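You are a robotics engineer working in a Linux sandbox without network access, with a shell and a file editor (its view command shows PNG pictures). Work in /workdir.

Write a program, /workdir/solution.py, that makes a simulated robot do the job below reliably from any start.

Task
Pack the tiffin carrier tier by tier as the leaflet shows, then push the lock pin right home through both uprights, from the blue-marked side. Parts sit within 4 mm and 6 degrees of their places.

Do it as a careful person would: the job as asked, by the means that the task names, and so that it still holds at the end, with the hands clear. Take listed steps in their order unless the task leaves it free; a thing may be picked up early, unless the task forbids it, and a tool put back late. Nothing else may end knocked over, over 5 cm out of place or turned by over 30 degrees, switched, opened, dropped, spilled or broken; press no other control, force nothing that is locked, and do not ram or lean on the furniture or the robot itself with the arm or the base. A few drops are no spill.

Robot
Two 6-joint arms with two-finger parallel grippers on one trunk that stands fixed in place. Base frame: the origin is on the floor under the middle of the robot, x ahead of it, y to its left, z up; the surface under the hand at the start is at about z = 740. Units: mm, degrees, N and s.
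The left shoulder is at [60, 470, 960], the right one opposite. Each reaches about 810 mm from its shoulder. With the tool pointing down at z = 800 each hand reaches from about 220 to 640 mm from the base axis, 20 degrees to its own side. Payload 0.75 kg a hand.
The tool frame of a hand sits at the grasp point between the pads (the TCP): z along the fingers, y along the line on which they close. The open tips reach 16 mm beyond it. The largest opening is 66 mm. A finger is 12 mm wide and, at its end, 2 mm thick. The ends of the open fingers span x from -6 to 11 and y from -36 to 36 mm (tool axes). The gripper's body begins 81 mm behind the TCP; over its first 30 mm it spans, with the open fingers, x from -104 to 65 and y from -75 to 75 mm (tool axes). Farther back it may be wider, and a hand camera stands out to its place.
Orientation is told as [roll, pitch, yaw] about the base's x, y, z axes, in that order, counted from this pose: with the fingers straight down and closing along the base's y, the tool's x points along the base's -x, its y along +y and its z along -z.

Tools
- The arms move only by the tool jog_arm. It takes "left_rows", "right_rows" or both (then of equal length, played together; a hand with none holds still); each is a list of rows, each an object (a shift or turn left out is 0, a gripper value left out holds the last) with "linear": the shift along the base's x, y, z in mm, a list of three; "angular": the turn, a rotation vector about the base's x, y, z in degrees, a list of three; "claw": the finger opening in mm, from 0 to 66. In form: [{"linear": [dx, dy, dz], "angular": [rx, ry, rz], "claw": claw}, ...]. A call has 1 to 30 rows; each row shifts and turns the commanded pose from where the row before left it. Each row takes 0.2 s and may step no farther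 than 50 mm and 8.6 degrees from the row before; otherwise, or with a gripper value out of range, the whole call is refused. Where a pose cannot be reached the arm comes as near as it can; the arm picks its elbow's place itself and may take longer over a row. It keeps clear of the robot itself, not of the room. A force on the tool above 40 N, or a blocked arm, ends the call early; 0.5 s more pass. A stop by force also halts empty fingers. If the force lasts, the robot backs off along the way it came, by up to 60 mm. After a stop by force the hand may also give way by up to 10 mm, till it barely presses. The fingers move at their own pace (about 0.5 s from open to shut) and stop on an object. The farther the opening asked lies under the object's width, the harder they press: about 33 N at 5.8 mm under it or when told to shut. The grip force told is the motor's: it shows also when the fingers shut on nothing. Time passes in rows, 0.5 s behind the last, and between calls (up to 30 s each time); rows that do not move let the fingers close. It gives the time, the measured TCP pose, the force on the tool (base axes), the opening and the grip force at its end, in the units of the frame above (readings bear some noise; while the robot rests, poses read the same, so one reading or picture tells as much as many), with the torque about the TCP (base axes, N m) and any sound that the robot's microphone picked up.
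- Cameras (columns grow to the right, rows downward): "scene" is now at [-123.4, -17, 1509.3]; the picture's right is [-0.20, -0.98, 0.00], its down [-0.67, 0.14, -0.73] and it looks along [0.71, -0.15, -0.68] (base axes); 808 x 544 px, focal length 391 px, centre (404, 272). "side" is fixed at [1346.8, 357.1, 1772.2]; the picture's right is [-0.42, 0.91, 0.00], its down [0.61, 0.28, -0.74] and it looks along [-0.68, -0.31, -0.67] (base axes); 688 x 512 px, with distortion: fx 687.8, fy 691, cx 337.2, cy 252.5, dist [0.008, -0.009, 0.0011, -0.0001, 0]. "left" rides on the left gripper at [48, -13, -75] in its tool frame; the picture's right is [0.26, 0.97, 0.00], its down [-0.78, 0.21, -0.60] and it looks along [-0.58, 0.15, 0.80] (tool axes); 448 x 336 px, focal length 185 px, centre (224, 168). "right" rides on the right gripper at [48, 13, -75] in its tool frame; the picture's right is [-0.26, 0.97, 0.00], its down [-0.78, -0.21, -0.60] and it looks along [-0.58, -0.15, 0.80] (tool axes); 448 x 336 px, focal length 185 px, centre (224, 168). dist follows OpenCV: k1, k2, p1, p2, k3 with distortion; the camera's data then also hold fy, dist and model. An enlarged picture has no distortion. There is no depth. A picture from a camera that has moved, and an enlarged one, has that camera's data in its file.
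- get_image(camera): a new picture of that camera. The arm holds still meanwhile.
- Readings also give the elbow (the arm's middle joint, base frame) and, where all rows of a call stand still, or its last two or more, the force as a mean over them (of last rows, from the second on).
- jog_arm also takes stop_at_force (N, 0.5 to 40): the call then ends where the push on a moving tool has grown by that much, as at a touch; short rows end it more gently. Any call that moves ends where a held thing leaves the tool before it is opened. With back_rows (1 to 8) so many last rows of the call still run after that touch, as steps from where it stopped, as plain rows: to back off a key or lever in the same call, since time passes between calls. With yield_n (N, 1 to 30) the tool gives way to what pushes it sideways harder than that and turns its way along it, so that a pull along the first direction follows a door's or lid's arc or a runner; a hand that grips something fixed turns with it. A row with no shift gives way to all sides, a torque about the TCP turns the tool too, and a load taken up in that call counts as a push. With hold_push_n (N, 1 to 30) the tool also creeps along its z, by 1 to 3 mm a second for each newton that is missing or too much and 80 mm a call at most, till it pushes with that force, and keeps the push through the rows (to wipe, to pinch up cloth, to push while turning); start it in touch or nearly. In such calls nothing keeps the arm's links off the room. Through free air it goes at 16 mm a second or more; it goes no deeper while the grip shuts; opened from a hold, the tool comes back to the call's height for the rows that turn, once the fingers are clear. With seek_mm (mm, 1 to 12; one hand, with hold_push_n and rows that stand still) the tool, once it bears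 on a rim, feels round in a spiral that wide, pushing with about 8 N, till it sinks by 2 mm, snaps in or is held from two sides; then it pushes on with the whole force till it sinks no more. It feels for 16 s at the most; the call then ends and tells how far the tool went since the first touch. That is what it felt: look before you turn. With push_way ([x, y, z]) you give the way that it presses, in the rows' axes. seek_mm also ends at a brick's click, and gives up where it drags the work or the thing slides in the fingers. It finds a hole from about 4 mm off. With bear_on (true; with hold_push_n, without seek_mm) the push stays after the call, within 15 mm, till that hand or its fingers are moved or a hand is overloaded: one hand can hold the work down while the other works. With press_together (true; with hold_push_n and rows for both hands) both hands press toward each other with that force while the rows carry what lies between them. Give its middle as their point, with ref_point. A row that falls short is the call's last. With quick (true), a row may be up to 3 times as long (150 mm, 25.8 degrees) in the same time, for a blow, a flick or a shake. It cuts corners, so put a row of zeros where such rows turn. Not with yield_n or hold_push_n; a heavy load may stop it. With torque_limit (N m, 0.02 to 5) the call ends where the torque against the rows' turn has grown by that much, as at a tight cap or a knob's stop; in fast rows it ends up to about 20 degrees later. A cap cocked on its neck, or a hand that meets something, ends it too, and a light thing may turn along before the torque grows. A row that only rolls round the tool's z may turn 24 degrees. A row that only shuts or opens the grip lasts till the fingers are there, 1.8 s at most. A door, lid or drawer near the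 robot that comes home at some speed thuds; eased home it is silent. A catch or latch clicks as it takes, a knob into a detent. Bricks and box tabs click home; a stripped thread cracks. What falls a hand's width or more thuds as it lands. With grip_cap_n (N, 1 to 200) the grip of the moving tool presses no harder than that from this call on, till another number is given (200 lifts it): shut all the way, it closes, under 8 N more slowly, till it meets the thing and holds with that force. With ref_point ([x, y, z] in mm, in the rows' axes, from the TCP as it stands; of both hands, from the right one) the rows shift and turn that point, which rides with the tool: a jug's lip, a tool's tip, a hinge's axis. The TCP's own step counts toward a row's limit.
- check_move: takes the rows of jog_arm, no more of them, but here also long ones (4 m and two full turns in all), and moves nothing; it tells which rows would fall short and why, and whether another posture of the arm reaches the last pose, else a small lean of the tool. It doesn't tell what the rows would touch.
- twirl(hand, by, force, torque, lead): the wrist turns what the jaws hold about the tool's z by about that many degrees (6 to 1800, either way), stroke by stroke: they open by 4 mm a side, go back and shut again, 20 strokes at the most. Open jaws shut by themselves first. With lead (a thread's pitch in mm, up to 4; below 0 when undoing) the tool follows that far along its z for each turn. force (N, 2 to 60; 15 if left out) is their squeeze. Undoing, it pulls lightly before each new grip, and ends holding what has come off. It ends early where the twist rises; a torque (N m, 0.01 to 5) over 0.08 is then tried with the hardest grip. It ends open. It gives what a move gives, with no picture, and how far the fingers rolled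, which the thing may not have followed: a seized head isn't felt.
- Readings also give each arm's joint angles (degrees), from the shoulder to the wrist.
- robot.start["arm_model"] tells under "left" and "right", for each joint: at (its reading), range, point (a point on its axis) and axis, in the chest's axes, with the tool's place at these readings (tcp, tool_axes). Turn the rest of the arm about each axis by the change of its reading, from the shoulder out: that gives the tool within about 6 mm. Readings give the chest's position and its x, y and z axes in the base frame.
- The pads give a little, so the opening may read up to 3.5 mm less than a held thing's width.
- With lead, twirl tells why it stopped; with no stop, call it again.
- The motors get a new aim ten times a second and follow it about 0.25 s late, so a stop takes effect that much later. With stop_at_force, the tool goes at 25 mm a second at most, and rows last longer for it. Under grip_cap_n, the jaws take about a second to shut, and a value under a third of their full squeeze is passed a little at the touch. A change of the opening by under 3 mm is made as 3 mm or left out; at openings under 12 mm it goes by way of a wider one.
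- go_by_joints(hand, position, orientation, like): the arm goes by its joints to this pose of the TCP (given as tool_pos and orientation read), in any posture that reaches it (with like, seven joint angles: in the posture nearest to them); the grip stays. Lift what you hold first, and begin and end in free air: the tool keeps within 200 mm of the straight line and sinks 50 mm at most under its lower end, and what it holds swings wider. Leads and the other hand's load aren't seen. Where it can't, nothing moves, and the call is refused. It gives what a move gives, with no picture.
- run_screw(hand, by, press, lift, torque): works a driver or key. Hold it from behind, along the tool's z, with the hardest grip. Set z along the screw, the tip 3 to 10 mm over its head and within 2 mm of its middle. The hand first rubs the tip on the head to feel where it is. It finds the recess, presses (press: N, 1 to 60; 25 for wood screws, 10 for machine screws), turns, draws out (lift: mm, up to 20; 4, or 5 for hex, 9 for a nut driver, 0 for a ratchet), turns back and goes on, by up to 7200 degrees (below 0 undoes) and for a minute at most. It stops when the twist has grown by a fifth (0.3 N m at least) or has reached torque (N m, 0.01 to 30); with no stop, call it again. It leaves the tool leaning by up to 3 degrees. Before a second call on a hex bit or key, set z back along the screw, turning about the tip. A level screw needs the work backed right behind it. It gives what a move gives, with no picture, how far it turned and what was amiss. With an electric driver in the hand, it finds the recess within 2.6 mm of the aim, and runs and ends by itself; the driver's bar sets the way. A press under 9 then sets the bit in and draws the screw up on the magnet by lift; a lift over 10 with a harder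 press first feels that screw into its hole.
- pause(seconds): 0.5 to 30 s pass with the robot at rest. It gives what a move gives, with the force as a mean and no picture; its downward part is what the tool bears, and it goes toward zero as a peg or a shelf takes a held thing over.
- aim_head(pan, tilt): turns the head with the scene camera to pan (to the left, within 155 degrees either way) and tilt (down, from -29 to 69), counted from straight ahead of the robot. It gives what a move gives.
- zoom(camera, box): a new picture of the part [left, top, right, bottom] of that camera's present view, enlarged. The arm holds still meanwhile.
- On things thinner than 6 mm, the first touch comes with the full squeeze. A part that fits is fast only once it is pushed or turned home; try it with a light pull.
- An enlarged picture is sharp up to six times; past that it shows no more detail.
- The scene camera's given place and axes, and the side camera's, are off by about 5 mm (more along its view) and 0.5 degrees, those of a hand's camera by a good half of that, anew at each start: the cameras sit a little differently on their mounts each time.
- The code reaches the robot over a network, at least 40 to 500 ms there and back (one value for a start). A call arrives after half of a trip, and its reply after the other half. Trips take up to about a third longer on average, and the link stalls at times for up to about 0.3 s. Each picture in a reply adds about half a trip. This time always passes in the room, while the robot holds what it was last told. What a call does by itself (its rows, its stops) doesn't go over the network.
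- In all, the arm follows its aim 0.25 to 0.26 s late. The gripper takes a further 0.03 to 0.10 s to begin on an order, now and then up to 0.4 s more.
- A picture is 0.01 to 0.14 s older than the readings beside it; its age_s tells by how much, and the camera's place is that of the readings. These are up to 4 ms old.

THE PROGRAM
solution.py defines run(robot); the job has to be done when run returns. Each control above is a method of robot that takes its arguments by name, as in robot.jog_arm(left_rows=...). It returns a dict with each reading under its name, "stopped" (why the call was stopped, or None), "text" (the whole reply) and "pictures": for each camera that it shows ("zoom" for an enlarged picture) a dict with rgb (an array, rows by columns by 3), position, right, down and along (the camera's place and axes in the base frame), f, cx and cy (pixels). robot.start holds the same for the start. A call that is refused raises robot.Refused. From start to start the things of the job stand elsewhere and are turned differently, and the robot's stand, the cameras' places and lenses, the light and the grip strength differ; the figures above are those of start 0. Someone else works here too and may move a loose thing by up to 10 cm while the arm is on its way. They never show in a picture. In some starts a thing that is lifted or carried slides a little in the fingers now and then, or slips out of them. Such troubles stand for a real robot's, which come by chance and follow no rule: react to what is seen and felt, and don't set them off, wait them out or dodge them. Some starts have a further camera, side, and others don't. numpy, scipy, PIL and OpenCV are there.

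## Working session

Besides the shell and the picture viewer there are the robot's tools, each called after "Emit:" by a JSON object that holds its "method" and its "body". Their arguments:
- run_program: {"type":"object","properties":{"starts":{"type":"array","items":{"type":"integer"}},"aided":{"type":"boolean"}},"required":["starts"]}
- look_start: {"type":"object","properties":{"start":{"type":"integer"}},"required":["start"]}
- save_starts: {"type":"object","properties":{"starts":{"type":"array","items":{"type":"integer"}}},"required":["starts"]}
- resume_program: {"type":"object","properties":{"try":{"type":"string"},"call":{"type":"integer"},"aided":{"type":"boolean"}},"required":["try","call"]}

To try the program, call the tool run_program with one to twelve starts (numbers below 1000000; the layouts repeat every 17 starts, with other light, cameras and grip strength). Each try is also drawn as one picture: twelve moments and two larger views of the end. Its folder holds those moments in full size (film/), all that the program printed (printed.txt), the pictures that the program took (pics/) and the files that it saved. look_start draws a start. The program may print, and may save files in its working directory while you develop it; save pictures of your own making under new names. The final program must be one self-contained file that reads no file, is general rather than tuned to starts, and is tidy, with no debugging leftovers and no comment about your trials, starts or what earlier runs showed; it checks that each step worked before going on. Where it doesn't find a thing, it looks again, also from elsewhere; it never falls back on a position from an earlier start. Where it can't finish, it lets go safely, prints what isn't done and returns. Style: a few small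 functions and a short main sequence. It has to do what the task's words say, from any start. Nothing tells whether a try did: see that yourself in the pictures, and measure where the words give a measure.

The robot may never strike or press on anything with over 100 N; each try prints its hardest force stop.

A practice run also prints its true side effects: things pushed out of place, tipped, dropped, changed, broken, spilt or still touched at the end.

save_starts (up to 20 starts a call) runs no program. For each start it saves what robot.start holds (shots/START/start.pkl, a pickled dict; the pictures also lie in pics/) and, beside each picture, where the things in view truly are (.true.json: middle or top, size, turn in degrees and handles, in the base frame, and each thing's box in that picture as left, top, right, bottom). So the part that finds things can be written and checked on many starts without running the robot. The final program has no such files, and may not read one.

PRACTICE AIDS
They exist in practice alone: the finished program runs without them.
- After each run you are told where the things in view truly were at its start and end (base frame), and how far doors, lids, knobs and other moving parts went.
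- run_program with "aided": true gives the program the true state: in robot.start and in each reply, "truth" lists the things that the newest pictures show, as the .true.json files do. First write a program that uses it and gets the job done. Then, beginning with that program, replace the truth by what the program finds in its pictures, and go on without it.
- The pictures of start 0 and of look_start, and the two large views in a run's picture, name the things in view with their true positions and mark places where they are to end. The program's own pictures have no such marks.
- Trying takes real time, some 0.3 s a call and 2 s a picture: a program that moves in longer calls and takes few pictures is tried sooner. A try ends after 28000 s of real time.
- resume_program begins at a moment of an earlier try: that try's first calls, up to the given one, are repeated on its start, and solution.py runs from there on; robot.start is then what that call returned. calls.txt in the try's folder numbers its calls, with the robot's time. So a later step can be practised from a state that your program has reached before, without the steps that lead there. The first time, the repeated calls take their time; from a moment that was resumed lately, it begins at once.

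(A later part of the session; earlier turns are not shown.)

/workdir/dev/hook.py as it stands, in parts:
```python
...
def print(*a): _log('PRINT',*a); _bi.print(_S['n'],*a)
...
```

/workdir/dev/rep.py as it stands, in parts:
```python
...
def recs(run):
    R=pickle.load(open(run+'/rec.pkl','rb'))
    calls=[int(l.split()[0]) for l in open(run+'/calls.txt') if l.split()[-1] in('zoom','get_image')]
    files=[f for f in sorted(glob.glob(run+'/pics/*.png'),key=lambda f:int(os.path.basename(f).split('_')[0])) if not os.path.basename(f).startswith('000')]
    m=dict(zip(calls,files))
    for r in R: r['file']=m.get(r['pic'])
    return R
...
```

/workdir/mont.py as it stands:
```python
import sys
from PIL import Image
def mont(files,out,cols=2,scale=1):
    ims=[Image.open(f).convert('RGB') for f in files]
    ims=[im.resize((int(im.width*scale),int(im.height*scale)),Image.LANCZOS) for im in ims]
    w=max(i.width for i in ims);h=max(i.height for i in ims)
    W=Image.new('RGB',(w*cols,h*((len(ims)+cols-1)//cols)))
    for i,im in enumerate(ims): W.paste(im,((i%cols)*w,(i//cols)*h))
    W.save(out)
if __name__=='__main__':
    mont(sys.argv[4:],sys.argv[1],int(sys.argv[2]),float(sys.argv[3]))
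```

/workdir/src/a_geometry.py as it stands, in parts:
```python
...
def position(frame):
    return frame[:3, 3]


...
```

```bash
cd /workdir; cat src/e_task.py
```

```text
# ------------------------------------------------------------------- planning

# A seat is a pose on a holder (None is the table). The pauses are distances on the way in.
Seat = namedtuple('Seat', 'holder place pauses cost')
Plan = namedtuple('Plan', 'cost arm part grip seat')
BACK_OFF, LIFT, ABOVE_FRAME = 75, 25, UPRIGHT_TOP + 12
SEAT_Z = {GREEN.name: 4.0, YELLOW.name: 47.0, RED.name: 90.0, LID.name: 133.0}
LEAFLET = (GREEN, RICE, YELLOW, POT, RED, CURRY, LID, PIN)


def seat_pose(seat, part, distance=0):
    place = seat.holder.pose() @ seat.place if seat.holder else seat.place
    return place @ (pose(x=-distance) if part.kind is PIN and seat.holder else pose(z=distance))


def seats_for(cell, kind):
    """The places in the carrier that are still free for this kind of part."""
    if kind is PIN:
        place = pose(UPRIGHT_X + 1.5 + PIN_HEAD, 0, HOLE_Z, rz=180)
        return [Seat(cell.frame, place, (176, 160, 147, 100, 50, 22, 9), 0)]
    if kind.name in SEAT_Z:
        holder, z = cell.frame, SEAT_Z[kind.name]
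        places = [pose(z=z, rz=angle) for angle in range(0, 360, 15 if kind is LID else 180)]
    else:
        holder = cell.packed(GREEN, YELLOW, RED)[-1]
        z = SEAT_Z[holder.kind.name] + FLOOR_Z
        places = [pose(rz=angle) @ pose(0, BOX_KNOB_Y + 0.3, FLOOR_Z) for angle in (0, 180)]
    if kind is POT:
        places = [pose(x, y, FLOOR_Z, rz=angle) for x, y, angle in product((24, -24), (24, -24), range(0, 360, 15))]
    entry = ABOVE_FRAME - z
    pauses = (entry, entry - 20, 14) if kind.width == GREEN.width else (entry, 48, 22)
    taken = [position(inv(holder.pose()) @ part.pose()) for part in cell.packed(kind)]
    return [Seat(holder, place, pauses, 0) for place in places if all(norm(position(place) - p) > 20 for p in taken)]


def table_seats(cell, part, cost, movable=()):
    """Free places on the bare table, with any heading, the cheapest first."""
    room = cell.view.room([part, *movable], obstacles(cell, part, *movable))
    places = TableView.GRID[::4, ::4][room[::4, ::4] > part.kind.blob[0]]
    if not len(places):
        return []
    z = TABLE - min(part.shape.corners[:, 2].min(), 0)
    frames = poses([(*place, z, 0, 0, angle) for place in places for angle in range(-180, 180, 15)])
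    outline = part.shape.points[::len(part.shape.points) // 80]
    gaps = room[cell.view.cells(apply(frames, outline))].min(1)
    costs = np.where(gaps > 2, cost(frames) + (np.maximum(14 - gaps, 0) / 8) ** 2, np.inf)
    order = np.argsort(costs)[:np.isfinite(costs).sum()]
    return [Seat(None, frames[i], (40, 20), costs[i]) for i in np.r_[order[:100], order[100::len(order) // 600 + 1]]]


def obstacles(cell, *ignored):
    """Points on all things but these parts."""
    return np.vstack([cell.fences] + [apply(part.pose(), part.shape.points)
                                      for part in cell.known() if part not in ignored])


def clearance(arm, tool, opening, points):
    """The room that the gripper and forearm have from the points and the boards."""
    hand = hand_shape(round(opening))
    near = apply(inv(tool), points)
    near = near[(abs(near - (-25, 0, -110)) < (115, 100, 150)).all(1)]
    _, fore, _, _ = links(arm.shoulder, np.nan_to_num(arm.joints_at(tool)))
    along = apply(inv(fore), points)
    along[:, 0] -= np.clip(along[:, 0], 0, FOREARM)
    return min(hand.distance(near), norm(along, axis=1).min(initial=np.inf) - 40,
               apply(tool, hand.corners[hand.corners[:, 2] < 0])[:, 2].min() - TABLE - 9)


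def crowding(arm, tools, opening, points):
    """A cost for too little room at these tool poses."""
    room = 10
    for tool in tools:
        room = min(room, clearance(arm, tool, opening, points))
        if room < 1:
            return np.inf
    return ((10 - room) / 3.5) ** 2


def taking_strain(arm, tools):
    lifted, backed = pose(z=LIFT) @ tools, tools @ pose(z=-BACK_OFF)
    return np.maximum(arm.strain(tools), arm.strain(lifted)) + 0.2 * arm.strain(backed)


def taking_crowding(plan, points):
    tools = [plan.part.pose() @ plan.grip @ pose(z=-back) for back in (0, 30, BACK_OFF)]
    return crowding(plan.arm, tools + [pose(z=70) @ tools[-1]], plan.part.kind.width + 16, points)


def putting_crowding(plan, points):
    entry, near, home = (seat_pose(plan.seat, plan.part, distance) @ plan.grip
                         for distance in plan.seat.pauses[:2] + (0,))
    tools = [home, *between(home, near, 28), *between(near, plan.arm.within_reach(entry, 0.7), 40)]
    return crowding(plan.arm, tools, plan.part.kind.width + 10, points)


def options(arm, part, seats, taking):
    """All plans within this arm's reach; their cost leaves out the room around the hand."""
    in_hand = taking and part.holder is arm
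    grips, costs = map(np.array, zip(*([(inv(part.pose()) @ arm.pose(), 0)] if in_hand else part.kind.grips)))
    if taking and not in_hand:
        costs = costs + taking_strain(arm, part.pose() @ grips)
    grips, costs = grips[np.isfinite(costs)], costs[np.isfinite(costs)]
    if not seats or not len(grips):
        return []
    costs = costs[:, None] + [seat.cost for seat in seats]
    for share in (0, 1):
        ends = np.array([seat_pose(seat, part, seat.pauses[1] * share) for seat in seats])
        costs = costs + arm.strain(ends @ grips[:, None], reserve=0.4 if in_hand else 1) / 2
    return [Plan(costs[g, s], arm, part, grips[g], seats[s]) for g, s in np.argwhere(np.isfinite(costs))]


def choose(cell, parts, seats, arms=None, taking=True):
    """The least awkward way to take one of the parts to one of the seats, or None."""
    plans = [plan for part in parts for arm in arms or ([part.holder] if part.holder else cell.arms)
             for plan in options(arm, part, seats, taking)]
    points = {part: obstacles(cell, part) for part in parts}
    best, limit, known = None, np.inf, {}
    for plan in sorted(plans, key=lambda plan: plan.cost):
        cost = plan.cost
        if cost > limit:
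            break
        ends = [(taking_crowding, plan.part.pose())] * (taking and not plan.part.holder)
        for crowded, place in ends + [(putting_crowding, seat_pose(plan.seat, plan.part))]:
            key = crowded, plan.arm, plan.part, ((place @ plan.grip).round(2) + 0).tobytes()
            if cost < limit:
                known[key] = known[key] if key in known else crowded(plan, points[plan.part])
                cost += known[key]
        if cost < limit:
            best, limit = plan._replace(cost=cost), cost - 0.1
    return best


def aside(cell, parts, cost):
    """The best way to stand one of the parts on a free spot of the table, or None."""
    plans = [choose(cell, [part], table_seats(cell, part, cost)) for part in parts]
    return min(filter(None, plans), key=lambda plan: plan.cost, default=None)


def out_of_way(cell, parts, frame):
    """The best way to stand one of the parts well off this place of the frame, yet near it."""
    return aside(cell, parts, lambda frames: np.where(apart(frames, frame) < 170, np.inf,
                                                      ((apart(frames, frame) - 260) / 80) ** 2))


def frame_cost(cell, frames):
    """How hard packing is with the frame here: both arms have to reach it, the right one its blue side."""
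    left, right = (apart(frames, arm.stand()) for arm in cell.arms)
    turned = abs((heading(frames) + 105 + 180) % 360 - 180)
    pin_entry_x = (frames @ pose(x=260))[..., 0, 3]
    excess = [(left - 580) / 25, (right - 525) / 25, (turned - 15) / 12, (205 - pin_entry_x) / 12]
    return (np.maximum(excess, 0) ** 2).sum(0)


def frame_plan(cell):
    """A move towards having the empty frame where it is easy to pack, or None if it can stay."""
    def in_way(frames):
        return np.array([apart(frames, part.pose()) < 85 + part.shape.radius for part in small])

    frame, held, small = cell.frame, cell.held(), cell.known(RICE, CURRY, POT)
    worth = np.inf if frame is held else frame_cost(cell, frame.pose()) - 2 - 2 * frame.moves
    if worth < 0:
        return None
    if frame is not held:
        seats = table_seats(cell, frame, lambda frames: frame_cost(cell, frames) + 1.5 * in_way(frames).sum(0), small)
        if not seats or seats[0].cost > worth:
            return None
        blocking = [held] if held else [part for part, blocks in zip(small, in_way(seats[0].place)) if blocks]
        plan = out_of_way(cell, blocking, seats[0].place)
        if plan or held:
            return plan
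    seats = table_seats(cell, frame, lambda frames: frame_cost(cell, frames))
    return choose(cell, [frame], [seat for seat in seats if seat.cost < worth])


def packing_plan(cell, kind):
    """The way to pack one more of this kind: straight, or by way of the table for another hand or grip."""
    def second_move(frames):
        costs = [plan.cost + taking_strain(plan.arm, frames @ plan.grip) for plan in seconds]
        return np.where(apart(frames, cell.frame.pose()) < 150, np.inf, np.min(costs, axis=0))

    loose = [part for part in cell.known(kind) if not part.holder]
    parts = [cell.held()] if cell.held() else [part for part in loose if in_frame(cell, part.pose())] or loose
    seats = seats_for(cell, kind)
    straight = choose(cell, parts, seats)
    if straight and straight.cost < 5:
        return straight
    seconds = list(filter(None, (choose(cell, parts[:1], seats, [arm], taking=False) for arm in cell.arms)))
    detour = aside(cell, parts, second_move) if seconds else None
    if detour and (not straight or detour.cost + 2 + 3 * detour.part.moves < straight.cost):
        return detour
    return straight


def next_plan(cell, kind):
    held = cell.held()
    plan = None if cell.packed(GREEN) else frame_plan(cell)
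    if not plan and held and held.kind is not kind:
        return out_of_way(cell, [held], cell.frame.pose())
    return plan or packing_plan(cell, kind)


# --------------------------------------------------------------------- moving

def in_frame(cell, place, reach=70):
    return cell.frame.known and not cell.frame.holder and apart(place, cell.frame.pose()) < reach


def withdraw(cell, arm, lift=0):
    """Draw the hand and its load straight out of the frame; anywhere else, just lift them so far."""
    part = cell.held(arm)
    way = np.array([0.0, 0, lift])
    if in_frame(cell, arm.pose(), 110):
        lowest = part.pose()[2, 3] if part else arm.pose()[2, 3] - FINGER_Z
        way[2] = max(lift, TABLE + ABOVE_FRAME - lowest)
    if part and part.kind is PIN and cell.frame.known:
        x, y, z = position(inv(cell.frame.pose()) @ part.pose() @ pose(PIN_TIP))
        if abs(x) < UPRIGHT_X + 25 and np.hypot(y, z - HOLE_Z) < 10:
            way = -part.pose()[:3, 0] * max(UPRIGHT_X + 20 - x, 0)
    if norm(way) > 8:
        arm.move(pose(*way) @ arm.pose(), step=6, free=False)


def raised(arm, tool, height):
    """The tool pose moved up so high, drawn in towards the shoulder as far as need be."""
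    inward = np.r_[arm.shoulder[:2] - position(tool)[:2], 0]
    for share in (0, 0.02, 0.04, 0.06, 0.09, 0.12, 0.16, 0.2, 0.25, -0.1, -0.2):
        high = pose(*share * inward) @ pose(z=max(TABLE + height - tool[2, 3], 0)) @ tool
        if np.isfinite(arm.strain(high, reserve=0.3)):
            return high
    return tool


def arch(arm, goal, height):
    """Postures that go straight up, across at that height, and straight down to the goal."""
    up, over = raised(arm, arm.pose(), height), raised(arm, goal, height)
    path = np.vstack([arm.joints_at(between(arm.pose(), up, 20)), joint_path(*arm.joints_at(np.array([up, over]))),
                      arm.joints_at(between(over, goal, 20))])
    return path[np.isfinite(path).all(1)]


def tightness(cell, arm, path, opening):
    """A cost for the room that the hand and its load lack along a path."""
    part = cell.held(arm)
    points, cost = obstacles(cell, part), 0
    for joints in path:
        tool = arm.pose_at(joints)
        room = clearance(arm, tool, opening, points)
        if part:
            near = apply(inv(tool @ inv(arm.pose()) @ part.pose()), points)
            room = min(room, part.shape.distance(near[norm(near, axis=1) < part.shape.size + 25]))
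        cost += max(22 - room, 0) + 5 * max(3 - room, 0)
    return cost


def travel(cell, arm, goal, opening=None):
    """Go to a tool pose in the lowest arch that clears all things, with the other arm parked."""
    if np.isinf(arm.strain(goal, reserve=0)):
        raise Trouble('the %s arm cannot reach that far' % arm.hand)
    withdraw(cell, arm)
    best, least = None, np.inf
    for height in (140, 190, 240, 280, 320) if cell.frame.known else (320,):
        if 0.15 * height < least:
            path = arch(arm, goal, height)
            cost = 0.15 * height + tightness(cell, arm, path, max(opening or 0, arm.opening))
            if cost < least:
                best, least = path, cost
    arm.follow(best)
    if opening:
        arm.claw(opening)


def park(cell, arm):
    """Take an arm out of the head camera's way; with a load, to above where that came from."""
    goal = pose(210, 600 * arm.side, TABLE + 350, rz=40 * arm.side) @ pose(ry=-10) @ DOWN
    if cell.held(arm):
        goal = raised(arm, arm.origin, 240 if in_frame(cell, arm.origin, 200) else 150)
    if arm.miss(goal) > 40:
        travel(cell, arm, goal)


# -------------------------------------------------------- taking and putting

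def gripped(part):
    """Whether the fingers have closed on something as wide as the part."""
    return max(1, part.kind.width - 5) < part.holder.opening < part.kind.width + 6


def check_hold(cell, part):
    """Measure how a part lies in the hand, where it may have slid."""
    for shift, cameras in ((0.5, [part.holder.camera]), (4, [part.holder.camera, cell.head])):
        part.loosen(shift, 2.5 * shift)
        if gripped(part) and any([cell.look(camera, part)[0] for camera in cameras]):
            return
    raise Trouble('the %s is not seen in the hand' % part.kind.name)


def pick(cell, arm, part, grip):
    park(cell, cell.arms[arm is cell.arms[0]])
    travel(cell, arm, part.pose() @ grip @ pose(z=-BACK_OFF), opening=part.kind.width + 16)
    if not arm.calibrated:
        cell.calibrate(arm)
    for back in (35, 0):
        part.loosen(0.3, 0.3)
        if cell.look(arm.camera, part) != [True]:
            part.lose()
            raise Trouble('the %s is not under the hand' % part.kind.name)
        arm.settle(part.pose() @ grip @ pose(z=-back), tolerance=3 if back else 1.7)
    arm.origin = arm.pose()
    part.set(part.pose(), 2, holder=arm)
    arm.claw(0)
    withdraw(cell, arm, LIFT)
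    check_hold(cell, part)


def tool_for(arm, part, seat, distance):
    return seat_pose(seat, part, distance) @ inv(part.pose()) @ arm.pose()


def watch(cell, arm, part, seat, shift):
    """Measure the part against the frame and its top tier, which may all have shifted that much."""
    marks = [cell.frame] + cell.packed(GREEN, YELLOW, RED)[-1:] if seat.holder else []
    for thing in marks[:1] + [part]:
        thing.loosen(shift, 1.5 * shift)
    things = marks + [part]
    for thing, *seen in zip(things, cell.look(arm.camera, *things), cell.look(cell.head, *things)):
        if marks and not any(seen) and (thing is part or False in seen):
            raise Trouble('the %s is not where it was expected' % thing.kind.name)


def line_up(cell, arm, part, seat, distance, tolerance):
    """Bring the held part to a point on its way in, looking until it is there."""
    for look in range(5):
        goal, points = tool_for(arm, part, seat, distance), apply(inv(arm.pose()) @ part.pose(), part.shape.corners[::7])
        way = position(seat_pose(seat, part, 1)) - position(seat_pose(seat, part))
        if look and arm.miss(goal, points, way) < tolerance * (1.3 if look < 4 else 3):
            return
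        if look == 4 or np.isinf(arm.strain(goal, reserve=0.1)):
            raise Trouble('the %s cannot be lined up' % part.kind.name)
        arm.settle(goal, tolerance, points, way)
        watch(cell, arm, part, seat, 0.3)


def seated(part, seat, sideways=3.0, along=3.5):
    off = twist(seat_pose(seat, part), part.pose()) * part.kind.freedom
    if part.kind is PIN:
        return abs(off[0]) < 0.7 * along and norm(off[1:3]) < 4 and norm(off[3:]) < 2.5
    return norm(off[:2]) < sideways and abs(off[2]) < along and norm(off[3:5]) < along and abs(off[5]) < 4.5


def press_home(cell, arm, part, seat):
    """Go the last stretch. Draw back for another go if the part sticks; ease it over if it ends off its middle."""
    for goes_left in (2, 1, 0):
        line_up(cell, arm, part, seat, seat.pauses[-1], 1.2)
        arm.move(tool_for(arm, part, seat, -4 if part.kind is PIN else -2.5), step=2.5, free=False)
        watch(cell, arm, part, seat, 1)
        if seated(part, seat, sideways=6, along=4 if goes_left else 9):
            break
        if not goes_left:
            raise Trouble('the %s does not go home' % part.kind.name)
        arm.move(tool_for(arm, part, seat, seat.pauses[-1]), step=4, free=False)
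    if not seated(part, seat, sideways=1.3, along=9):
        line_up(cell, arm, part, seat, 4, 1.0)


def let_go(cell, arm, part):
    """Open as wide as there is room, and lift the hand off the part."""
    points = obstacles(cell, part)
    openings = [part.kind.width + spare for spare in (18, 14, 10, 7)]
    arm.claw(next((wide for wide in openings if clearance(arm, arm.pose(), wide, points) > 2.5), openings[-1]))
    part.set(level(part.pose(), TABLE) if part.kind is FRAME else part.pose(), 2.5)
    part.moves += 1
    arm.move(pose(z=45) @ arm.pose(), step=5, free=False)


def set_down(cell, arm, part, seat):
    """Stand the held part on the table."""
    cell.stale = True
    travel(cell, arm, arm.within_reach(tool_for(arm, part, seat, seat.pauses[0]), 0.7))
    for distance in (seat.pauses[1], seat.pauses[1] / 2, -2.5):
        watch(cell, arm, part, seat, 1.5)
        arm.move(tool_for(arm, part, seat, distance), step=4, free=distance > 0)
    let_go(cell, arm, part)
    watch(cell, arm, part, seat, 1)


def put_in(cell, arm, part, seat):
    """Pack the held part. It counts as packed once it is seen in its seat with the hand off it."""
    def entry(higher):
        return arm.within_reach(pose(z=higher) @ tool_for(arm, part, seat, seat.pauses[0]), 0.7)

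    travel(cell, arm, entry(30 if part.kind is PIN else 0))
    check_hold(cell, part)
    watch(cell, arm, part, seat, 0.5)
    arm.settle(entry(0), 3)
    for distance in seat.pauses[1:-1]:
        line_up(cell, arm, part, seat, distance, 1.0 if part.kind is PIN and distance in (160, 22) else 2)
    press_home(cell, arm, part, seat)
    let_go(cell, arm, part)
    watch(cell, arm, part, seat, 1.2)
    if not seated(part, seat):
        raise Trouble('the %s is not seated' % part.kind.name)
    part.set(part.pose() if part.kind is PIN else level(part.pose(), seat_pose(seat, part)[2, 3]), 0.8, seat.holder)


def unload(cell, part):
    """Free the hand without a drop: on a free spot of the table, else where the part came from."""
    arm = part.holder
    plan = cell.view and out_of_way(cell, [part], cell.frame.pose())
    if plan:
        return set_down(cell, arm, part, plan.seat)
    cell.stale = True
    travel(cell, arm, pose(z=LIFT) @ arm.origin)
    arm.move(arm.origin, step=4, free=False)
    let_go(cell, arm, part)


# ------------------------------------------------------------------- the task

def regroup(cell):
    """Make sure of what is in the hand, take the arms aside and look over the table."""
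    part = cell.held()
    if part and not gripped(part):
        part.lose()
    elif part:
        try:
            check_hold(cell, part)
        except Trouble:
            unload(cell, part)
    for arm in cell.arms:
        park(cell, arm)
    cell.survey()


def search_for(cell, kind):
    """Look closely for missing parts: with the head, then with the free hands from above the table."""
    if cell.find_all(cell.head, cell.overview(cell.head), kind, thorough=True):
        return
    for arm in [arm for arm in cell.arms[::-1] if not cell.held(arm)]:
        for x, y in ((300, 430), (450, 430), (430, 130), (300, 130)):
            lookout = pose(x, y * arm.side, TABLE + 290, rz=-20 * arm.side) @ DOWN
            travel(cell, arm, arm.within_reach(lookout, 0.7))
            if cell.find_all(arm.camera, cell.overview(arm.camera), kind, thorough=True):
                return park(cell, arm)
        park(cell, arm)
    raise Stuck('a %s is nowhere to be seen' % kind.name)


def step(cell, kind):
    """Take or put one part, on the way to having one more of this kind packed."""
    if cell.stale:
        regroup(cell)
    for needed in filter(cell.missing, (FRAME, kind)):
        search_for(cell, needed)
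    plan = next_plan(cell, kind)
    if not plan and cell.held():
        unload(cell, cell.held())
    if not plan:
        raise Trouble('there is no way to pack the %s' % kind.name)
    if not plan.part.holder:
        pick(cell, plan.arm, plan.part, plan.grip)
    else:
        (put_in if plan.seat.holder else set_down)(cell, plan.arm, plan.part, plan.seat)


def pack(cell, kind):
    """Pack all parts of a kind, looking anew after any trouble."""
    patience = 6 + 2 * kind.count
    for _ in range(50):
        try:
            step(cell, kind)
        except (Trouble, cell.robot.Refused) as trouble:
            print('Looking again:', trouble)
            cell.stale, patience = True, patience - 1
        if len(cell.packed(kind)) == kind.count:
            return
        if not patience:
            break
    raise Stuck('packing the %s did not work out' % kind.name)


def stand_clear(cell):
    """Set down what is still in a hand and take both arms aside."""
    for _ in range(3):
        try:
            if cell.held():
                unload(cell, cell.held())
            for arm in cell.arms:
                park(cell, arm)
            return
        except (Trouble, cell.robot.Refused) as trouble:
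            print('While standing clear:', trouble)


def report(cell):
    undone = [kind.name for kind in LEAFLET if len(cell.packed(kind)) < kind.count]
    if undone:
        print('Not packed:', ', '.join(undone))
    elif False in cell.look(cell.head, cell.frame, *cell.packed(LID, PIN)):
        print('The carrier was packed and locked, but does not look so at the end.')
    else:
        print('The carrier is packed and locked.')


def run(robot):
    cell = Cell(robot)
    try:
        for kind in LEAFLET:
            pack(cell, kind)
    except Stuck as reason:
        print('Giving up:', reason)
    stand_clear(cell)
    report(cell)
```

```bash
cd /workdir; cat dev/hook.py; cat dev/sum.py; cat dev/rep.py; cat dev/cellio.py; cat dev/acc.py; ls runs | tail -20; cat build.sh
```

```text
# ---- development logging
import time as _time, traceback as _tb, pickle as _pk, builtins as _bi
np.set_printoptions(precision=1,suppress=True,linewidth=220)
_L=open('log.txt','w'); _S=dict(n=0,truth={},pic=None,t=0,data=None,cell=None,fits=[],draw=[])
def _log(*a): _bi.print('%3d %4.0f'%(_S['n'],_S['t']),*a,file=_L,flush=True)
def print(*a): _log('PRINT',*a); _bi.print(_S['n'],*a)
_N={'frame':'tiffin frame','lid':'tiffin lid'}
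def _true(part):
    T=part.pose(); k=part.kind; c=T@np.r_[{'frame':(0,0,89.5),'lid':(0,0,13),'rice box':(0,3.1,17),'curry box':(0,3.1,17),'chutney pot':(0,0,17),'lock pin':(78,0,0)}.get(k.name,(0,0,24)),1]
    ts=_S['truth'].get(_N.get(k.name,k.name))
    if not ts: return 'at %s h%.0f l%.0f'%(position(T),heading(T),lean(T))
    t=min(ts,key=lambda t:norm(t['centre']-c[:3])); m=180 if 'tier' in k.name else 360
    return 'err %s h%.1f l%.1f/%d'%(c[:3]-t['centre'],((heading(T)-t['yaw']+m/2)%m-m/2)*(len(k.headings)>1),lean(T),t['tilt'])
def _flush():
    if _S['data'] is None: return
    im=_S['data']['rgb'].astype(float); im=np.ascontiguousarray((np.clip(im/max(np.percentile(im,98),1),0,1)**.8*255).astype(np.uint8))
    if _S['draw']:
        for u,ok in _S['draw']:
            for p in u-.5: cv2.circle(im,tuple(int(v) for v in np.round(p*16)),14,(255,0,255) if ok else (0,255,255),-1,cv2.LINE_AA,4)
        cv2.putText(im,str(_S['pic']),(4,18),0,.6,(255,255,0),2); cv2.imwrite('o%04d.jpg'%_S['pic'],im[...,::-1],[1,80])
    _S['draw']=[]; _S['data']=None
class _Robot:
    def __init__(s,r): s.r=r; s.start=r.start; s.Refused=r.Refused
    def __getattr__(s,name):
        def f(**k):
            r=getattr(s.r,name)(**k); _S['n']+=1; _S['t']=r.get('t',_S['t'])
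            if r.get('truth'):
                d={}
                for t in r['truth']: d.setdefault(t['name'],[]).append(t)
                _S['truth'].update(d)
            if r['pictures'] and name in('zoom','get_image'):
                _flush(); _S['data']=list(r['pictures'].values())[0]; _S['pic']=_S['n']
            if name=='jog_arm':
                ex=[l for l in r['text'].split('\n') if not l.startswith(('left_','right_','chest','head','t:','left j','right j','taken'))]
                if ex: _log('TEXT',ex)
                h='left' if 'left_rows' in k else 'right'; _S['F']=r[h+'_force']
            return r
        return f
def _wrap(obj,name,before=None,after=None):
    f=obj[name] if isinstance(obj,dict) else getattr(obj,name)
    def g(*a,**k):
        if before: before(*a,**k)
        r=f(*a,**k)
        if after: after(r,*a,**k)
        return r
    obj.__setitem__(name,g) if isinstance(obj,dict) else setattr(obj,name,g)
_G=globals()
_fs=fit_shape
def fit_shape(picture,shape,start,spread,blockers,solid=True):
    r=_fs(picture,shape,start,spread,blockers,solid)
    _S['fits'].append((r,picture,shape,start,spread,blockers,solid)); return r
def _show(tag,ok,part=None,camera=None):
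    F=_S['fits']; _S['fits']=[]
    if not F: return
    r,pic,shape,start,spread,blockers,solid=max(F,key=lambda f:f[0].score)
    P,_=visible(pic,shape,r.pose,blockers+[(shape,r.pose)]*solid); _S['draw'].append((pic.project(apply(r.pose,P)),ok))
    _log('  ',tag,ok,'sc',' '.join('%.2f'%x for x in sorted([f[0].score for f in F])[::-1][:3]),'n',r.count,'d',twist(start,r.pose),_true(part) if part else '')
    names={id(k.shape):k.name for k in KINDS}
    _REC.append(dict(pic=_S['pic'],tag=tag,ok=ok,kind=names.get(id(shape)),start=start,spread=spread,pose=r.pose,score=r.score,blockers=[(names.get(id(s)) or s.tag,T) for s,T in blockers],truth=dict(_S['truth']),cam=camera.pose() if camera else None,f=pic.focal,c=pic.centre))
_REC=[]
_hs=hand_shape
def hand_shape(o,f=False):
    s=_hs(o,f); s.tag=(o,f); return s
forearm_shape().tag='forearm'
def lean(frame): return np.degrees(np.arccos(np.clip(frame[2, 2], -1, 1)))
def _dump(cell,name):
    st=dict(stock=[(p.known,p.known and p.pose(),p.holder and (p.holder.hand if isinstance(p.holder,Arm) else cell.stock.index(p.holder)),p.moves) for p in cell.stock],fences=cell.fences,
        arms=[(a.joints,a.opening,[cell.belief[k].copy() for k in a.keys()]) for a in cell.arms],view=cell.view and (cell.view.picture.rgb.astype(np.uint8),cell.view.picture.focal,cell.view.picture.centre,cell.view.camera,{cell.stock.index(p):np.packbits(o) for p,o in cell.view.outlines.items()}))
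    _pk.dump(st,open(name,'wb'))
_wrap(Cell,'measure',after=lambda r,s,c,p,part:_show('%s/%s'%(c.name,part.kind.name),r,part,c))
_wrap(Cell,'find',after=lambda r,s,c,part,places,tilts:_show('find %s %s %s x%d'%(c.name,part.kind.name,places[0],len(places)),bool(r),part if r else None,c))
_wrap(Cell,'calibrate',after=lambda r,s,arm:_show('fingers',arm.calibrated))
_wrap(Cell,'__init__',after=lambda r,s,robot:_S.update(cell=s))
_wrap(Cell,'survey',after=lambda r,s:(_log('SURVEY missing',[p.kind.name for p in s.stock if not p.known],'fences',len(s.fences)),_dump(s,'cell%04d.pkl'%_S['n'])))
_wrap(Arm,'follow',after=lambda r,s,path,free=True:_log(' move',s.hand,len(path),'to',position(s.pose()),'miss',position(s.pose())-position(s.pose_at(path[-1])),twist(s.pose_at(path[-1]),s.pose())[3:],'q',s.joints.round(),'F',_S['F']))
_SERVO=[]
_wrap(Arm,'follow',before=lambda s,path,free=True:_S.update(b=dict(j0=s.joints.copy(),way0=s.way.copy(),trim0=s.trim.copy())),after=lambda r,s,path,free=True:_SERVO.append(dict(_S['b'],n=_S['n'],hand=s.hand,path=np.array(path),free=free,j1=s.joints.copy(),way1=s.way.copy(),aim=joints_for(s.shoulder,s.aim),held=(_S['cell'].held(s) or None) and _S['cell'].held(s).kind.name,F=_S['F'])))
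_wrap(Arm,'claw',after=lambda r,s,o:_log(' claw',o,s.opening))
def _pl(p): return p and ('%.1f'%p.cost,p.part.kind.name,p.arm.hand,'lean %.0f'%(180-lean(p.grip)),position(p.part.pose()),position(seat_pose(p.seat,p.part)),'%.0f'%heading(seat_pose(p.seat,p.part)),'in' if p.seat.holder else 'table %.1f'%p.seat.cost)
_wrap(_G,'choose',after=lambda p,cell,parts,seats,*a,**k:_log('  choose',parts[0].kind.name,len(seats),_pl(p),k or ''))
_wrap(_G,'next_plan',before=lambda *a:_S.update(c0=_time.process_time()),after=lambda p,cell,kind:(_log('PLAN',_pl(p),'cpu %.0f'%(_time.process_time()-_S['c0'])),(not p or p.cost>5) and _dump(cell,'cell%04d.pkl'%_S['n'])))
_wrap(_G,'tightness',after=lambda r,*a:_log('  tight %.0f'%r))
_wrap(_G,'seated',after=lambda r,part,seat,**k:_log('SEATED' if not k else 'seated',part.kind.name,r,twist(seat_pose(seat,part),part.pose()),'TRUE',[(t['centre'],t['yaw'],t['tilt'],t['foot_top_z']) for n in ('tiffin frame',_N.get(part.kind.name,part.kind.name)) for t in _S['truth'].get(n,[]) if norm(t['centre'][:2]-position(part.pose())[:2])<90]))
for _n in('pick','put_in','set_down','let_go','regroup','park','line_up','unload','search_for'): _wrap(_G,_n,before=lambda *a,_n=_n,**k:_log(_n.upper(),*[x.kind.name if isinstance(x,Part) else x for x in a if isinstance(x,(Part,int,float))]))
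_run=run
def run(robot):
    t0=_time.time(); c0=_time.process_time()
    try: _run(_Robot(robot))
    except BaseException:
        _log(_tb.format_exc()); _bi.print(_tb.format_exc()[-120:])
    _flush(); _pk.dump(_REC,open('rec.pkl','wb')); _pk.dump(_SERVO,open('servo.pkl','wb')); _log('END real %.0f cpu %.0f'%(_time.time()-t0,_time.process_time()-c0))
import sys,glob,re
for d in sorted(glob.glob('/workdir/runs/%s_*'%sys.argv[1]),key=lambda d:int(d.split('start')[1])):
    try: L=open(d+'/log.txt').read().split('\n')
    except Exception as e: print(d,e); continue
    print('==',d[14:],L[-2][:60])
    for l in L:
        if 'PRINT' in l or 'Error' in l or 'SEATED' in l and 'False' in l or 'TEXT' in l: print('   ',re.sub(r' TRUE.*|; the commanded.*','',l)[:150])
import sys,pickle,glob,json,os; sys.path.insert(0,'/workdir')
from core import *
import core
from PIL import Image
np.set_printoptions(precision=1,suppress=True,linewidth=200)
KN={k.name:k for k in KINDS}
def recs(run):
    R=pickle.load(open(run+'/rec.pkl','rb'))
    calls=[int(l.split()[0]) for l in open(run+'/calls.txt') if l.split()[-1] in('zoom','get_image')]
    files=[f for f in sorted(glob.glob(run+'/pics/*.png'),key=lambda f:int(os.path.basename(f).split('_')[0])) if not os.path.basename(f).startswith('000')]
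    m=dict(zip(calls,files))
    for r in R: r['file']=m.get(r['pic'])
    return R
def pic(r): return Picture(dict(rgb=np.array(Image.open(r['file']).convert('RGB')),f=r['f'],cx=r['c'][0],cy=r['c'][1]))
def blockers(r): return [(forearm_shape() if n=='forearm' else KN[n].shape if isinstance(n,str) else hand_shape(*n),T) for n,T in r['blockers']]
import sys,pickle,json,glob; sys.path.insert(0,'/workdir')
from core import *
import core
np.set_printoptions(precision=1,suppress=True,linewidth=200)
class R: pass
def load(path):
    st=pickle.load(open(path,'rb'))
    r=R(); r.start=pickle.load(open('/workdir/shots/0/start.pkl','rb'))
    c=object.__new__(Cell); c.robot=r; c.belief=Belief(); c.arms=[Arm(h,r,c.belief) for h in('left','right')]
    for a,(j,o,b) in zip(c.arms,st['arms']):
        a.joints,a.opening=j,o
        for k,v in zip(a.keys(),b): c.belief[k][:]=v
    c.stock=[Part(k,c.belief) for k in KINDS for _ in range(k.count)]; c.frame=c.stock[0]; c.fences=st['fences']; c.stale=False
    for p,(k,T,h,m) in zip(c.stock,st['stock']):
        p.moves=m
        if k: p.set(T,1,None if h is None else c.arms[h=='right'] if isinstance(h,str) else c.stock[h])
    rgb,f,cen,cam,out=st['view']
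    c.view=TableView(Picture(dict(rgb=rgb,f=f,cx=cen[0],cy=cen[1])),cam,[])
    c.view.outlines={c.stock[i]:np.unpackbits(o)[:rgb.shape[0]*rgb.shape[1]].reshape(rgb.shape[:2]) for i,o in out.items()}
    return c
import sys,glob,re,numpy as np,ast
np.set_printoptions(precision=1,suppress=True,linewidth=200)
from collections import defaultdict
S=defaultdict(list)
for run in sys.argv[1:]:
  for d in sorted(glob.glob('/workdir/runs/%s_*'%run)):
    rel=False
    for l in open(d+'/log.txt'):
        if 'LET_GO' in l: rel=True
        if 'PICK' in l: rel=False
        m=re.search(r'SEATED (.*?) (True|False) \[(.*?)\] TRUE (.*)',l)
        if not m or not rel: continue
        rel=False; k=m[1]; est=np.array(m[3].split(),float); T=ast.literal_eval(m[4])
        if len(T)<2: continue
        f=T[0]; a=np.radians(f[1]); R=np.array([[np.cos(a),np.sin(a)],[-np.sin(a),np.cos(a)]]); worst=0
        for t in T[1:]:
            p=R@(np.array(t[0][:2])-f[0][:2])
            nom=np.sign(p)*24 if 'pot' in k else np.array([0,np.sign(p[1])*29.2]) if 'box' in k else np.array([5.5,0]) if 'pin' in k else np.zeros(2)
            e=np.linalg.norm(p-nom); worst=max(worst,e)
        S[k].append((worst,np.linalg.norm(est[:2]),est[2]))
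        if worst>2.9 or m[2]=='False' and k!='lid': print(d[14:],k,m[2],est,'true worst %.1f'%worst)
for k,v in S.items():
    v=np.array(v); print('%-12s n=%d true mean %.1f max %.1f | est mean %.1f max %.1f | z mean %.1f sd %.1f'%(k,len(v),v[:,0].mean(),v[:,0].max(),v[:,1].mean(),v[:,1].max(),v[:,2].mean(),v[:,2].std()))
016_start0
016_start1
017_start2
017_start3
017_start4
017_start5
017_start6
017_start7
017_start8
017_start9
018_start2
018_start7
019_start10
019_start11
019_start3
019_start4
019_start5
019_start6
019_start8
019_start9
#!/bin/sh
cd /workdir; cat src/[a-e]_*.py > core.py
if [ "$1" = final ]; then cp core.py solution.py; else cat core.py dev/hook.py $1 > solution.py; fi
python3 -m py_compile solution.py && wc -l core.py
```

```bash
cd /workdir; python3 dev/sum.py 019 | head -90
```

```text
== 019_start3 934 1490 END real 1302 cpu 253
    120  198 PRINT Looking again: the green tier cannot be lined up
    229  374 PRINT Looking again: the rice box is not under the hand
    304  497 PRINT Looking again: the rice box is not seen in the hand
    407  684 TEXT ['stopped in row 6 (left hand): the held thing left the tool
    408  686 PRINT Looking again: the left arm was stopped: stopped in row 6 (left hand): the held thing left the tool
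    467  766 PRINT Looking again: the yellow tier cannot be lined up
    761 1247 TEXT ['stopped in row 5 (right hand): the held thing left the tool
    762 1248 PRINT Looking again: the right arm was stopped: stopped in row 5 (right hand): the held thing left the tool
    934 1490 PRINT The carrier is packed and locked.
== 019_start4 330 1464 END real 1937 cpu 1063
    182  602 PRINT Looking again: the frame is not under the hand
    218  810 PRINT Looking again: the frame is not under the hand
    259 1014 PRINT Looking again: there is no way to pack the green tier
    330 1464 PRINT Giving up: a frame is nowhere to be seen
    330 1464 PRINT Not packed: green tier, rice box, yellow tier, chutney pot, red tier, curry box, lid, lock pin
== 019_start5 473  748 END real 864 cpu 177
    195  286 PRINT Looking again: the rice box is not under the hand
    260  390 PRINT Looking again: the rice box is not seen in the hand
    284  433 TEXT ['stopped in row 3 (left hand): the held thing left the tool
    285  434 PRINT Looking again: the left arm was stopped: stopped in row 3 (left hand): the held thing left the tool
    312  480 PRINT Looking again: the rice box is not seen in the hand
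    336  523 PRINT Looking again: the rice box is not seen in the hand
    362  564 PRINT Looking again: the rice box is not seen in the hand
    386  602 PRINT Looking again: the rice box is not seen in the hand
    410  639 PRINT Looking again: the rice box is not seen in the hand
    434  675 PRINT Looking again: the rice box is not seen in the hand
    458  712 PRINT Looking again: the rice box is not seen in the hand
    458  712 PRINT Giving up: packing the rice box did not work out
    467  723 PRINT While standing clear: the left arm cannot reach that far
    473  748 PRINT Not packed: rice box, yellow tier, chutney pot, red tier, curry box, lid, lock pin
== 019_start6 629 1211 END real 1097 cpu 216
    600 1202 PRINT Looking again: the lock pin is not seen in the hand
    605 1211 PRINT Looking again: there is no way to pack the lock pin
    614 1211 PRINT Looking again: there is no way to pack the lock pin
    617 1211 PRINT Looking again: there is no way to pack the lock pin
    620 1211 PRINT Looking again: there is no way to pack the lock pin
    623 1211 PRINT Looking again: there is no way to pack the lock pin
    626 1211 PRINT Looking again: there is no way to pack the lock pin
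    629 1211 PRINT Looking again: there is no way to pack the lock pin
    629 1211 PRINT Giving up: packing the lock pin did not work out
    629 1211 PRINT Not packed: lock pin
== 019_start8 688 1004 END real 1033 cpu 187
    688 1004 PRINT The carrier is packed and locked.
== 019_start9 616  967 END real 973 cpu 176
     26   58 PRINT Looking again: the frame is not under the hand
    537  874 PRINT Looking again: the lock pin is not under the hand
    616  967 PRINT The carrier is packed and locked.
== 019_start10 489  702 END real 871 cpu 183
    299  434 TEXT ['stopped in row 7 (left hand): the held thing left the tool
    300  436 PRINT Looking again: the left arm was stopped: stopped in row 7 (left hand): the held thing left the tool
    326  476 PRINT Looking again: the rice box is not seen in the hand
    352  514 PRINT Looking again: the rice box is not seen in the hand
    378  552 PRINT Looking again: the rice box is not seen in the hand
    395  577 PRINT Looking again: the rice box is not under the hand
    412  600 PRINT Looking again: the rice box is not under the hand
    429  622 PRINT Looking again: the rice box is not under the hand
    446  643 PRINT Looking again: the rice box is not under the hand
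    471  674 PRINT Looking again: the rice box is not seen in the hand
    488  695 PRINT Looking again: the rice box is not under the hand
    488  695 PRINT Giving up: packing the rice box did not work out
    489  702 PRINT Not packed: rice box, yellow tier, chutney pot, red tier, curry box, lid, lock pin
== 019_start11 729  957 END real 1018 cpu 182
    474  631 PRINT Looking again: the chutney pot cannot be lined up
    729  957 PRINT The carrier is packed and locked.
```

```bash
cd /workdir; grep -n "PRINT" runs/019_start6/log.txt | head -3; awk '/PICK lock pin/{f=1} f' runs/019_start6/log.txt | grep -v "tight\|choose" | cut -c1-210 | head -50
```

```text
1153:600 1202 PRINT Looking again: the lock pin is not seen in the hand
1167:605 1211 PRINT Looking again: there is no way to pack the lock pin
1185:614 1211 PRINT Looking again: there is no way to pack the lock pin
587 1166 PICK lock pin
587 1166 PARK
589 1179  move left 43 to [ 207.3  600.5 1091.2] miss [-2.5  0.4  0.7] [ 0.1 -0.3  0.3] q [ 41. -38. 117.  -0.  89.  -0.] F [4.1, 1.3, 3.5]
591 1188  move right 34 to [ 312.3 -296.2  841.9] miss [-0.8  1.6 -3.3] [-0.1  0.4 -0.1] q [ 35.   6. 128.  -2.  45. -52.] F [1.4, 1.1, 2.2]
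592 1190  claw 40 39.7
593 1190    right/lock pin True sc 0.87 n 138 d [ 1.6  1.4  1.5  0.  -0.5  0.1] err [-1.1  2.5 -1.4] h-0.9 l0.3/90
594 1193  move right 5 to [ 312.9 -298.4  804.9] miss [ 0.9 -0.7 -2.1] [-0.3  0.1  0.4] q [ 34.  12. 130.  -1.  37. -54.] F [1.2, 2.5, 4.0]
595 1193    right/lock pin True sc 0.83 n 137 d [ 0.2 -0.   0.2 -0.  -0.5  0.1] err [-1.3  2.5 -0.8] h-0.8 l0.1/90
596 1195  move right 5 to [ 311.7 -297.8  770.3] miss [-0.2  0.1 -1.7] [ 0.1  0.  -0. ] q [ 34.  18. 132.  -0.  29. -54.] F [-0.4, -0.2, 3.0]
597 1197  move right 1 to [ 313.2 -298.1  774.1] miss [ 1.3 -0.1  2.1] [ 0.3 -0.  -0.2] q [ 34.  17. 131.  -1.  30. -54.] F [-2.0, 0.4, -6.2]
598 1198  move right 1 to [ 312.5 -297.2  771.2] miss [ 0.5  0.8 -0.8] [ 0.1 -0.  -0.2] q [ 34.  17. 131.  -0.  29. -54.] F [-4.2, -4.7, 2.9]
599 1200  claw 0 33.6
600 1202  move right 5 to [ 310.8 -296.6  795.1] miss [-1.3  0.5 -0.9] [-0.1  0.1 -0.1] q [ 35.  13. 131.  -1.  34. -54.] F [0.9, 1.0, -10.1]
600 1202 PRINT Looking again: the lock pin is not seen in the hand
600 1202 REGROUP
600 1202 PARK
600 1202 PARK
602 1211  move right 37 to [ 205.2 -596.1 1091.4] miss [-5.   4.   1.4] [-0.2 -0.3  0. ] q [-43. -39. 118.   0.  89.  -1.] F [1.1, 0.8, -4.7]
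603 1211    scene/frame True sc 0.75 n 256 d [-0.1  0.1 -0.6  0.1  0.   0. ] err [-2.8  2.3  0.5] h0.3 l0.1/0
605 1211    find scene lock pin [ 702.4 -115.8  758. ] x1 True sc 0.58 0.49 0.47 n 140 d [ 12.3  33.9 -30.9  -0.  -14.1 -16.1] err [ 364.1  602.9 -292.6] h93.2 l14.5/103
605 1211 SURVEY missing [] fences 1053
605 1211 PLAN None cpu 2
605 1211 PRINT Looking again: there is no way to pack the lock pin
605 1211 REGROUP
605 1211 PARK
605 1211 PARK
606 1211    scene/frame True sc 0.75 n 256 d [-0.1  0.2 -0.6  0.1 -0.   0. ] err [-2.8  2.3  0.5] h0.3 l0.1/0
607 1211    scene/lock pin False sc 0.48 0.45 0.43 n 137 d [-26.3 -32.5 -29.   -0.1  -5.3   5.7] err [ 364.1  603.9 -293.6] h93.2 l14.5/102
609 1211    find scene lock pin [ 702.4 -115.8  758. ] x1 False sc 0.54 0.48 0.48 n 141 d [ 48.6  21.7 -22.9   0.1 -11.3 -19.6] 
610 1211    find scene lock pin [602.4 348.  758. ] x1 False sc 0.55 0.53 0.42 n 134 d [78.2 29.8 11.8  0.   9.4  8.5] 
611 1211    find scene lock pin [602.4 348.  758. ] x1 False sc 0.55 0.51 0.42 n 134 d [78.3 29.5 12.   0.   9.8  8.9] 
612 1211    find scene lock pin [602.4 348.  758. ] x1 False sc 0.54 0.51 0.44 n 135 d [78.1 30.2 11.4  0.   9.7  8.8] 
612 1211 SURVEY missing ['lock pin'] fences 1053
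612 1211 SEARCH_FOR
614 1211    find scene lock pin [ 702.4 -115.8  758. ] x2 True sc 0.64 0.61 0.60 n 120 d [ 18.1 -28.4 -27.2  -0.   37.4 -23.1] err [ 515.   571.7 -369.1] h22.2 l36.3/102
614 1211 PLAN None cpu 2
614 1211 PRINT Looking again: there is no way to pack the lock pin
614 1211 REGROUP
614 1211 PARK
614 1211 PARK
615 1211    scene/frame True sc 0.75 n 256 d [-0.   0.2 -0.6  0.1 -0.   0. ] err [-2.8  2.3  0.5] h0.3 l0.1/0
616 1211    scene/lock pin True sc 0.55 0.55 0.55 n 120 d [ 26.1 -15.9  -6.3  -0.1  -0.6   0.5] err [ 515.   571.5 -367.8] h23.1 l36.1/103
617 1211 SURVEY missing [] fences 1251
617 1211 PLAN None cpu 2
617 1211 PRINT Looking again: there is no way to pack the lock pin
617 1211 REGROUP
617 1211 PARK
617 1211 PARK
618 1211    scene/frame True sc 0.75 n 256 d [-0.   0.2 -0.5  0.1 -0.   0. ] err [-2.8  2.3  0.5] h0.3 l0.1/0
619 1211    scene/lock pin True sc 0.56 0.56 0.56 n 120 d [16.6 -9.7 -3.9 -0.  -0.2  0. ] err [ 515.6  571.3 -368.3] h23.1 l36.1/103
```

```bash
cd /workdir; ls runs/019_start6 | head -8; ls runs/019_start6/film; python3 mont.py /tmp/a.png 2 1.5 runs/019_start6/o0593.jpg runs/019_start6/o0595.jpg; tail -3 runs/019_start6/calls.txt; ls runs/019_start6/*.png
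```

```text
calls.txt
cell0022.pkl
cell0065.pkl
cell0186.pkl
cell0375.pkl
cell0411.pkl
cell0605.pkl
cell0612.pkl
00_0s.png
01_47s.png
02_109s.png
03_173s.png
04_278s.png
05_428s.png
06_711s.png
07_840s.png
08_1035s.png
09_1212s.png
10_1258s.png
11_1273s.png
627 1270.7 s zoom
628 1271.4 s zoom
629 1273.0 s get_image
runs/019_start6/film.png
```

View /tmp/a.png

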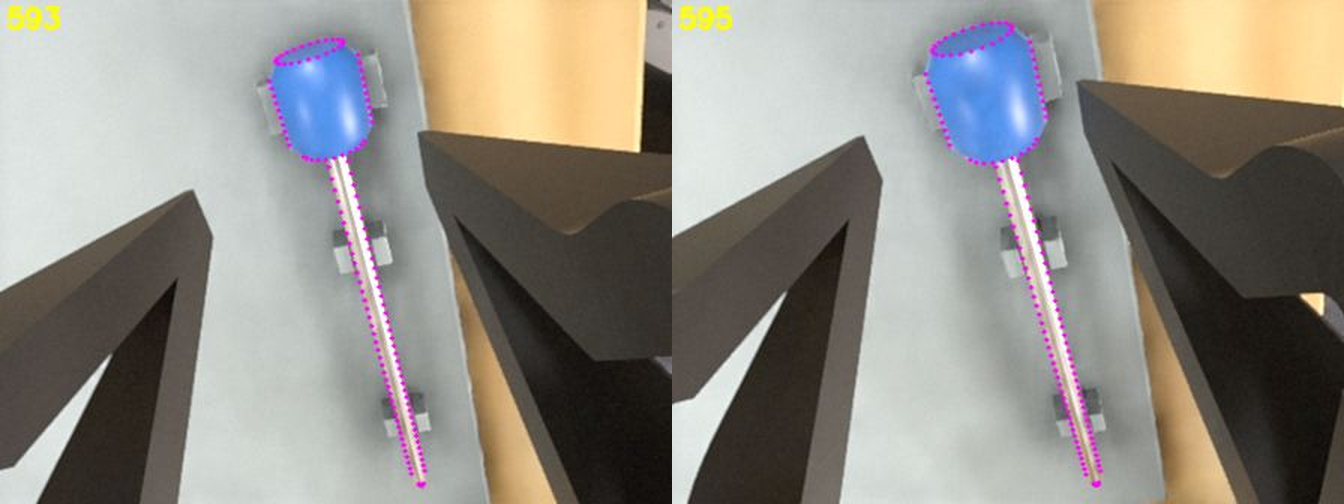

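```bash
cd /workdir; grep -h -A14 "PICK lock pin" runs/01[6789]*/log.txt | grep -B1 "claw 0" | grep -v "^--" | cut -c1-150; grep -h -A16 "PICK lock pin" runs/019_start6/log.txt >/dev/null; cat > /tmp/t.py <<'E'
import sys; sys.path.insert(0,'/workdir/dev')
from rep import *
R=recs('/workdir/runs/019_start6')
for r in R:
    if r['kind']=='lock pin' and r['ok']: print(r['pic'],r['tag'],r['file'],[ (t['centre'],t['foot_top_z']) for t in r['truth']['lock pin']], position(r['cam']@r['pose']))
E
python3 /tmp/t.py | cut -c1-220
```

```text
600  898  move right 1 to [ 414.2 -340.3  771.3] miss [-0.1  0.7  0.2] [ 0.2  0.2 -0.1] q [ 20.  25. 116.  -2.  38. -69.] F [-1.9, -1.1, -5.2]
601  900  claw 0 22.7
561  804  move right 5 to [ 363.5 -418.7  772.8] miss [-0.7 -0.2  0.4] [-0.2  0.  -0.2] q [  8.  18. 129.   4.  33. -81.] F [1.9, 0.0, 3.3]
562  805  claw 0 22.7
681 1059  move right 5 to [ 362.1 -406.9  771.3] miss [ 0.6 -1.  -0.7] [0.2 0.1 0.1] q [ 14.  18. 130.  -3.  30. -77.] F [0.8, 1.9, 3.8]
682 1060  claw 0 33.6
667  896  move right 5 to [ 312.7 -352.7  771.3] miss [ 1.2  0.7 -1. ] [0.3 0.1 0.2] q [ 26.  14. 137.  -0.  28. -62.] F [0.6, 1.1, 3.2]
668  898  claw 0 33.6
875 1422  move right 5 to [ 363.5 -400.4  771.7] miss [ 0.  -0.3 -0.3] [-0.  -0.1  0.1] q [ 15.  19. 127.  -7.  36. -72.] F [3.1, -0.2, 2.9]
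876 1424  claw 0 22.8
598 1198  move right 1 to [ 312.5 -297.2  771.2] miss [ 0.5  0.8 -0.8] [ 0.1 -0.  -0.2] q [ 34.  17. 131.  -0.  29. -54.] F [-4.2, -4.7, 2.9]
599 1200  claw 0 33.6
631  944  move right 1 to [ 362.9 -296.9  772.4] miss [-0.3  1.4  0.4] [-0.2 -0.3 -0.1] q [ 28.  23. 121.   3.  37. -64.] F [5.3, 1.9, -5.6]
632  945  claw 0 22.6
547  896  move right 5 to [ 313.4 -384.8  772.5] miss [-0.7  1.1  0. ] [-0.  -0.3 -0.6] q [ 16.  14. 139.   2.  28. -76.] F [2.2, 0.4, 4.0]
548  898  claw 0 33.5
22 find scene lock pin [ 313.2 -296.3  758. ] x1 /workdir/runs/019_start6/pics/029_zoom.png [([313.0, -222.0, 761.0], [749.0, 773.0])] [ 317.8 -298.8  754.4]
64 scene/lock pin /workdir/runs/019_start6/pics/081_zoom.png [([313.0, -222.0, 761.0], [749.0, 773.0])] [ 314.7 -298.1  757.3]
185 scene/lock pin /workdir/runs/019_start6/pics/218_zoom.png [([313.0, -222.0, 761.0], [749.0, 773.0])] [ 313.7 -298.5  757.8]
410 scene/lock pin /workdir/runs/019_start6/pics/458_zoom.png [([313.0, -222.0, 761.0], [749.0, 773.0])] [ 313.2 -298.4  758.4]
593 right/lock pin /workdir/runs/019_start6/pics/647_zoom.png [([313.0, -222.0, 761.0], [749.0, 773.0])] [ 312.  -297.4  759.8]
595 right/lock pin /workdir/runs/019_start6/pics/649_zoom.png [([313.0, -222.0, 761.0], [749.0, 773.0])] [ 312.  -297.5  760.2]
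605 find scene lock pin [ 702.4 -115.8  758. ] x1 /workdir/runs/019_start6/pics/660_zoom.png [([266.0, -649.0, 1057.0], [1023.0, 1091.0])] [ 666.9 -122.1  727.2]
614 find scene lock pin [ 702.4 -115.8  758. ] x2 /workdir/runs/019_start6/pics/669_zoom.png [([266.0, -650.0, 1060.0], [1026.0, 1094.0])] [ 736.1 -114.3  730.9]
616 scene/lock pin /workdir/runs/019_start6/pics/671_zoom.png [([265.0, -650.0, 1060.0], [1026.0, 1094.0])] [ 751.5 -116.6  716.6]
619 scene/lock pin /workdir/runs/019_start6/pics/674_zoom.png [([265.0, -650.0, 1060.0], [1026.0, 1094.0])] [ 741.8 -115.1  725.3]
622 scene/lock pin /workdir/runs/019_start6/pics/677_zoom.png [([265.0, -650.0, 1060.0], [1026.0, 1094.0])] [ 744.3 -115.7  723. ]
625 scene/lock pin /workdir/runs/019_start6/pics/680_zoom.png [([265.0, -650.0, 1060.0], [1025.0, 1094.0])] [ 747.6 -116.2  720.3]
628 scene/lock pin /workdir/runs/019_start6/pics/683_zoom.png [([265.0, -650.0, 1060.0], [1025.0, 1094.0])] [ 747.9 -116.3  720.1]
```

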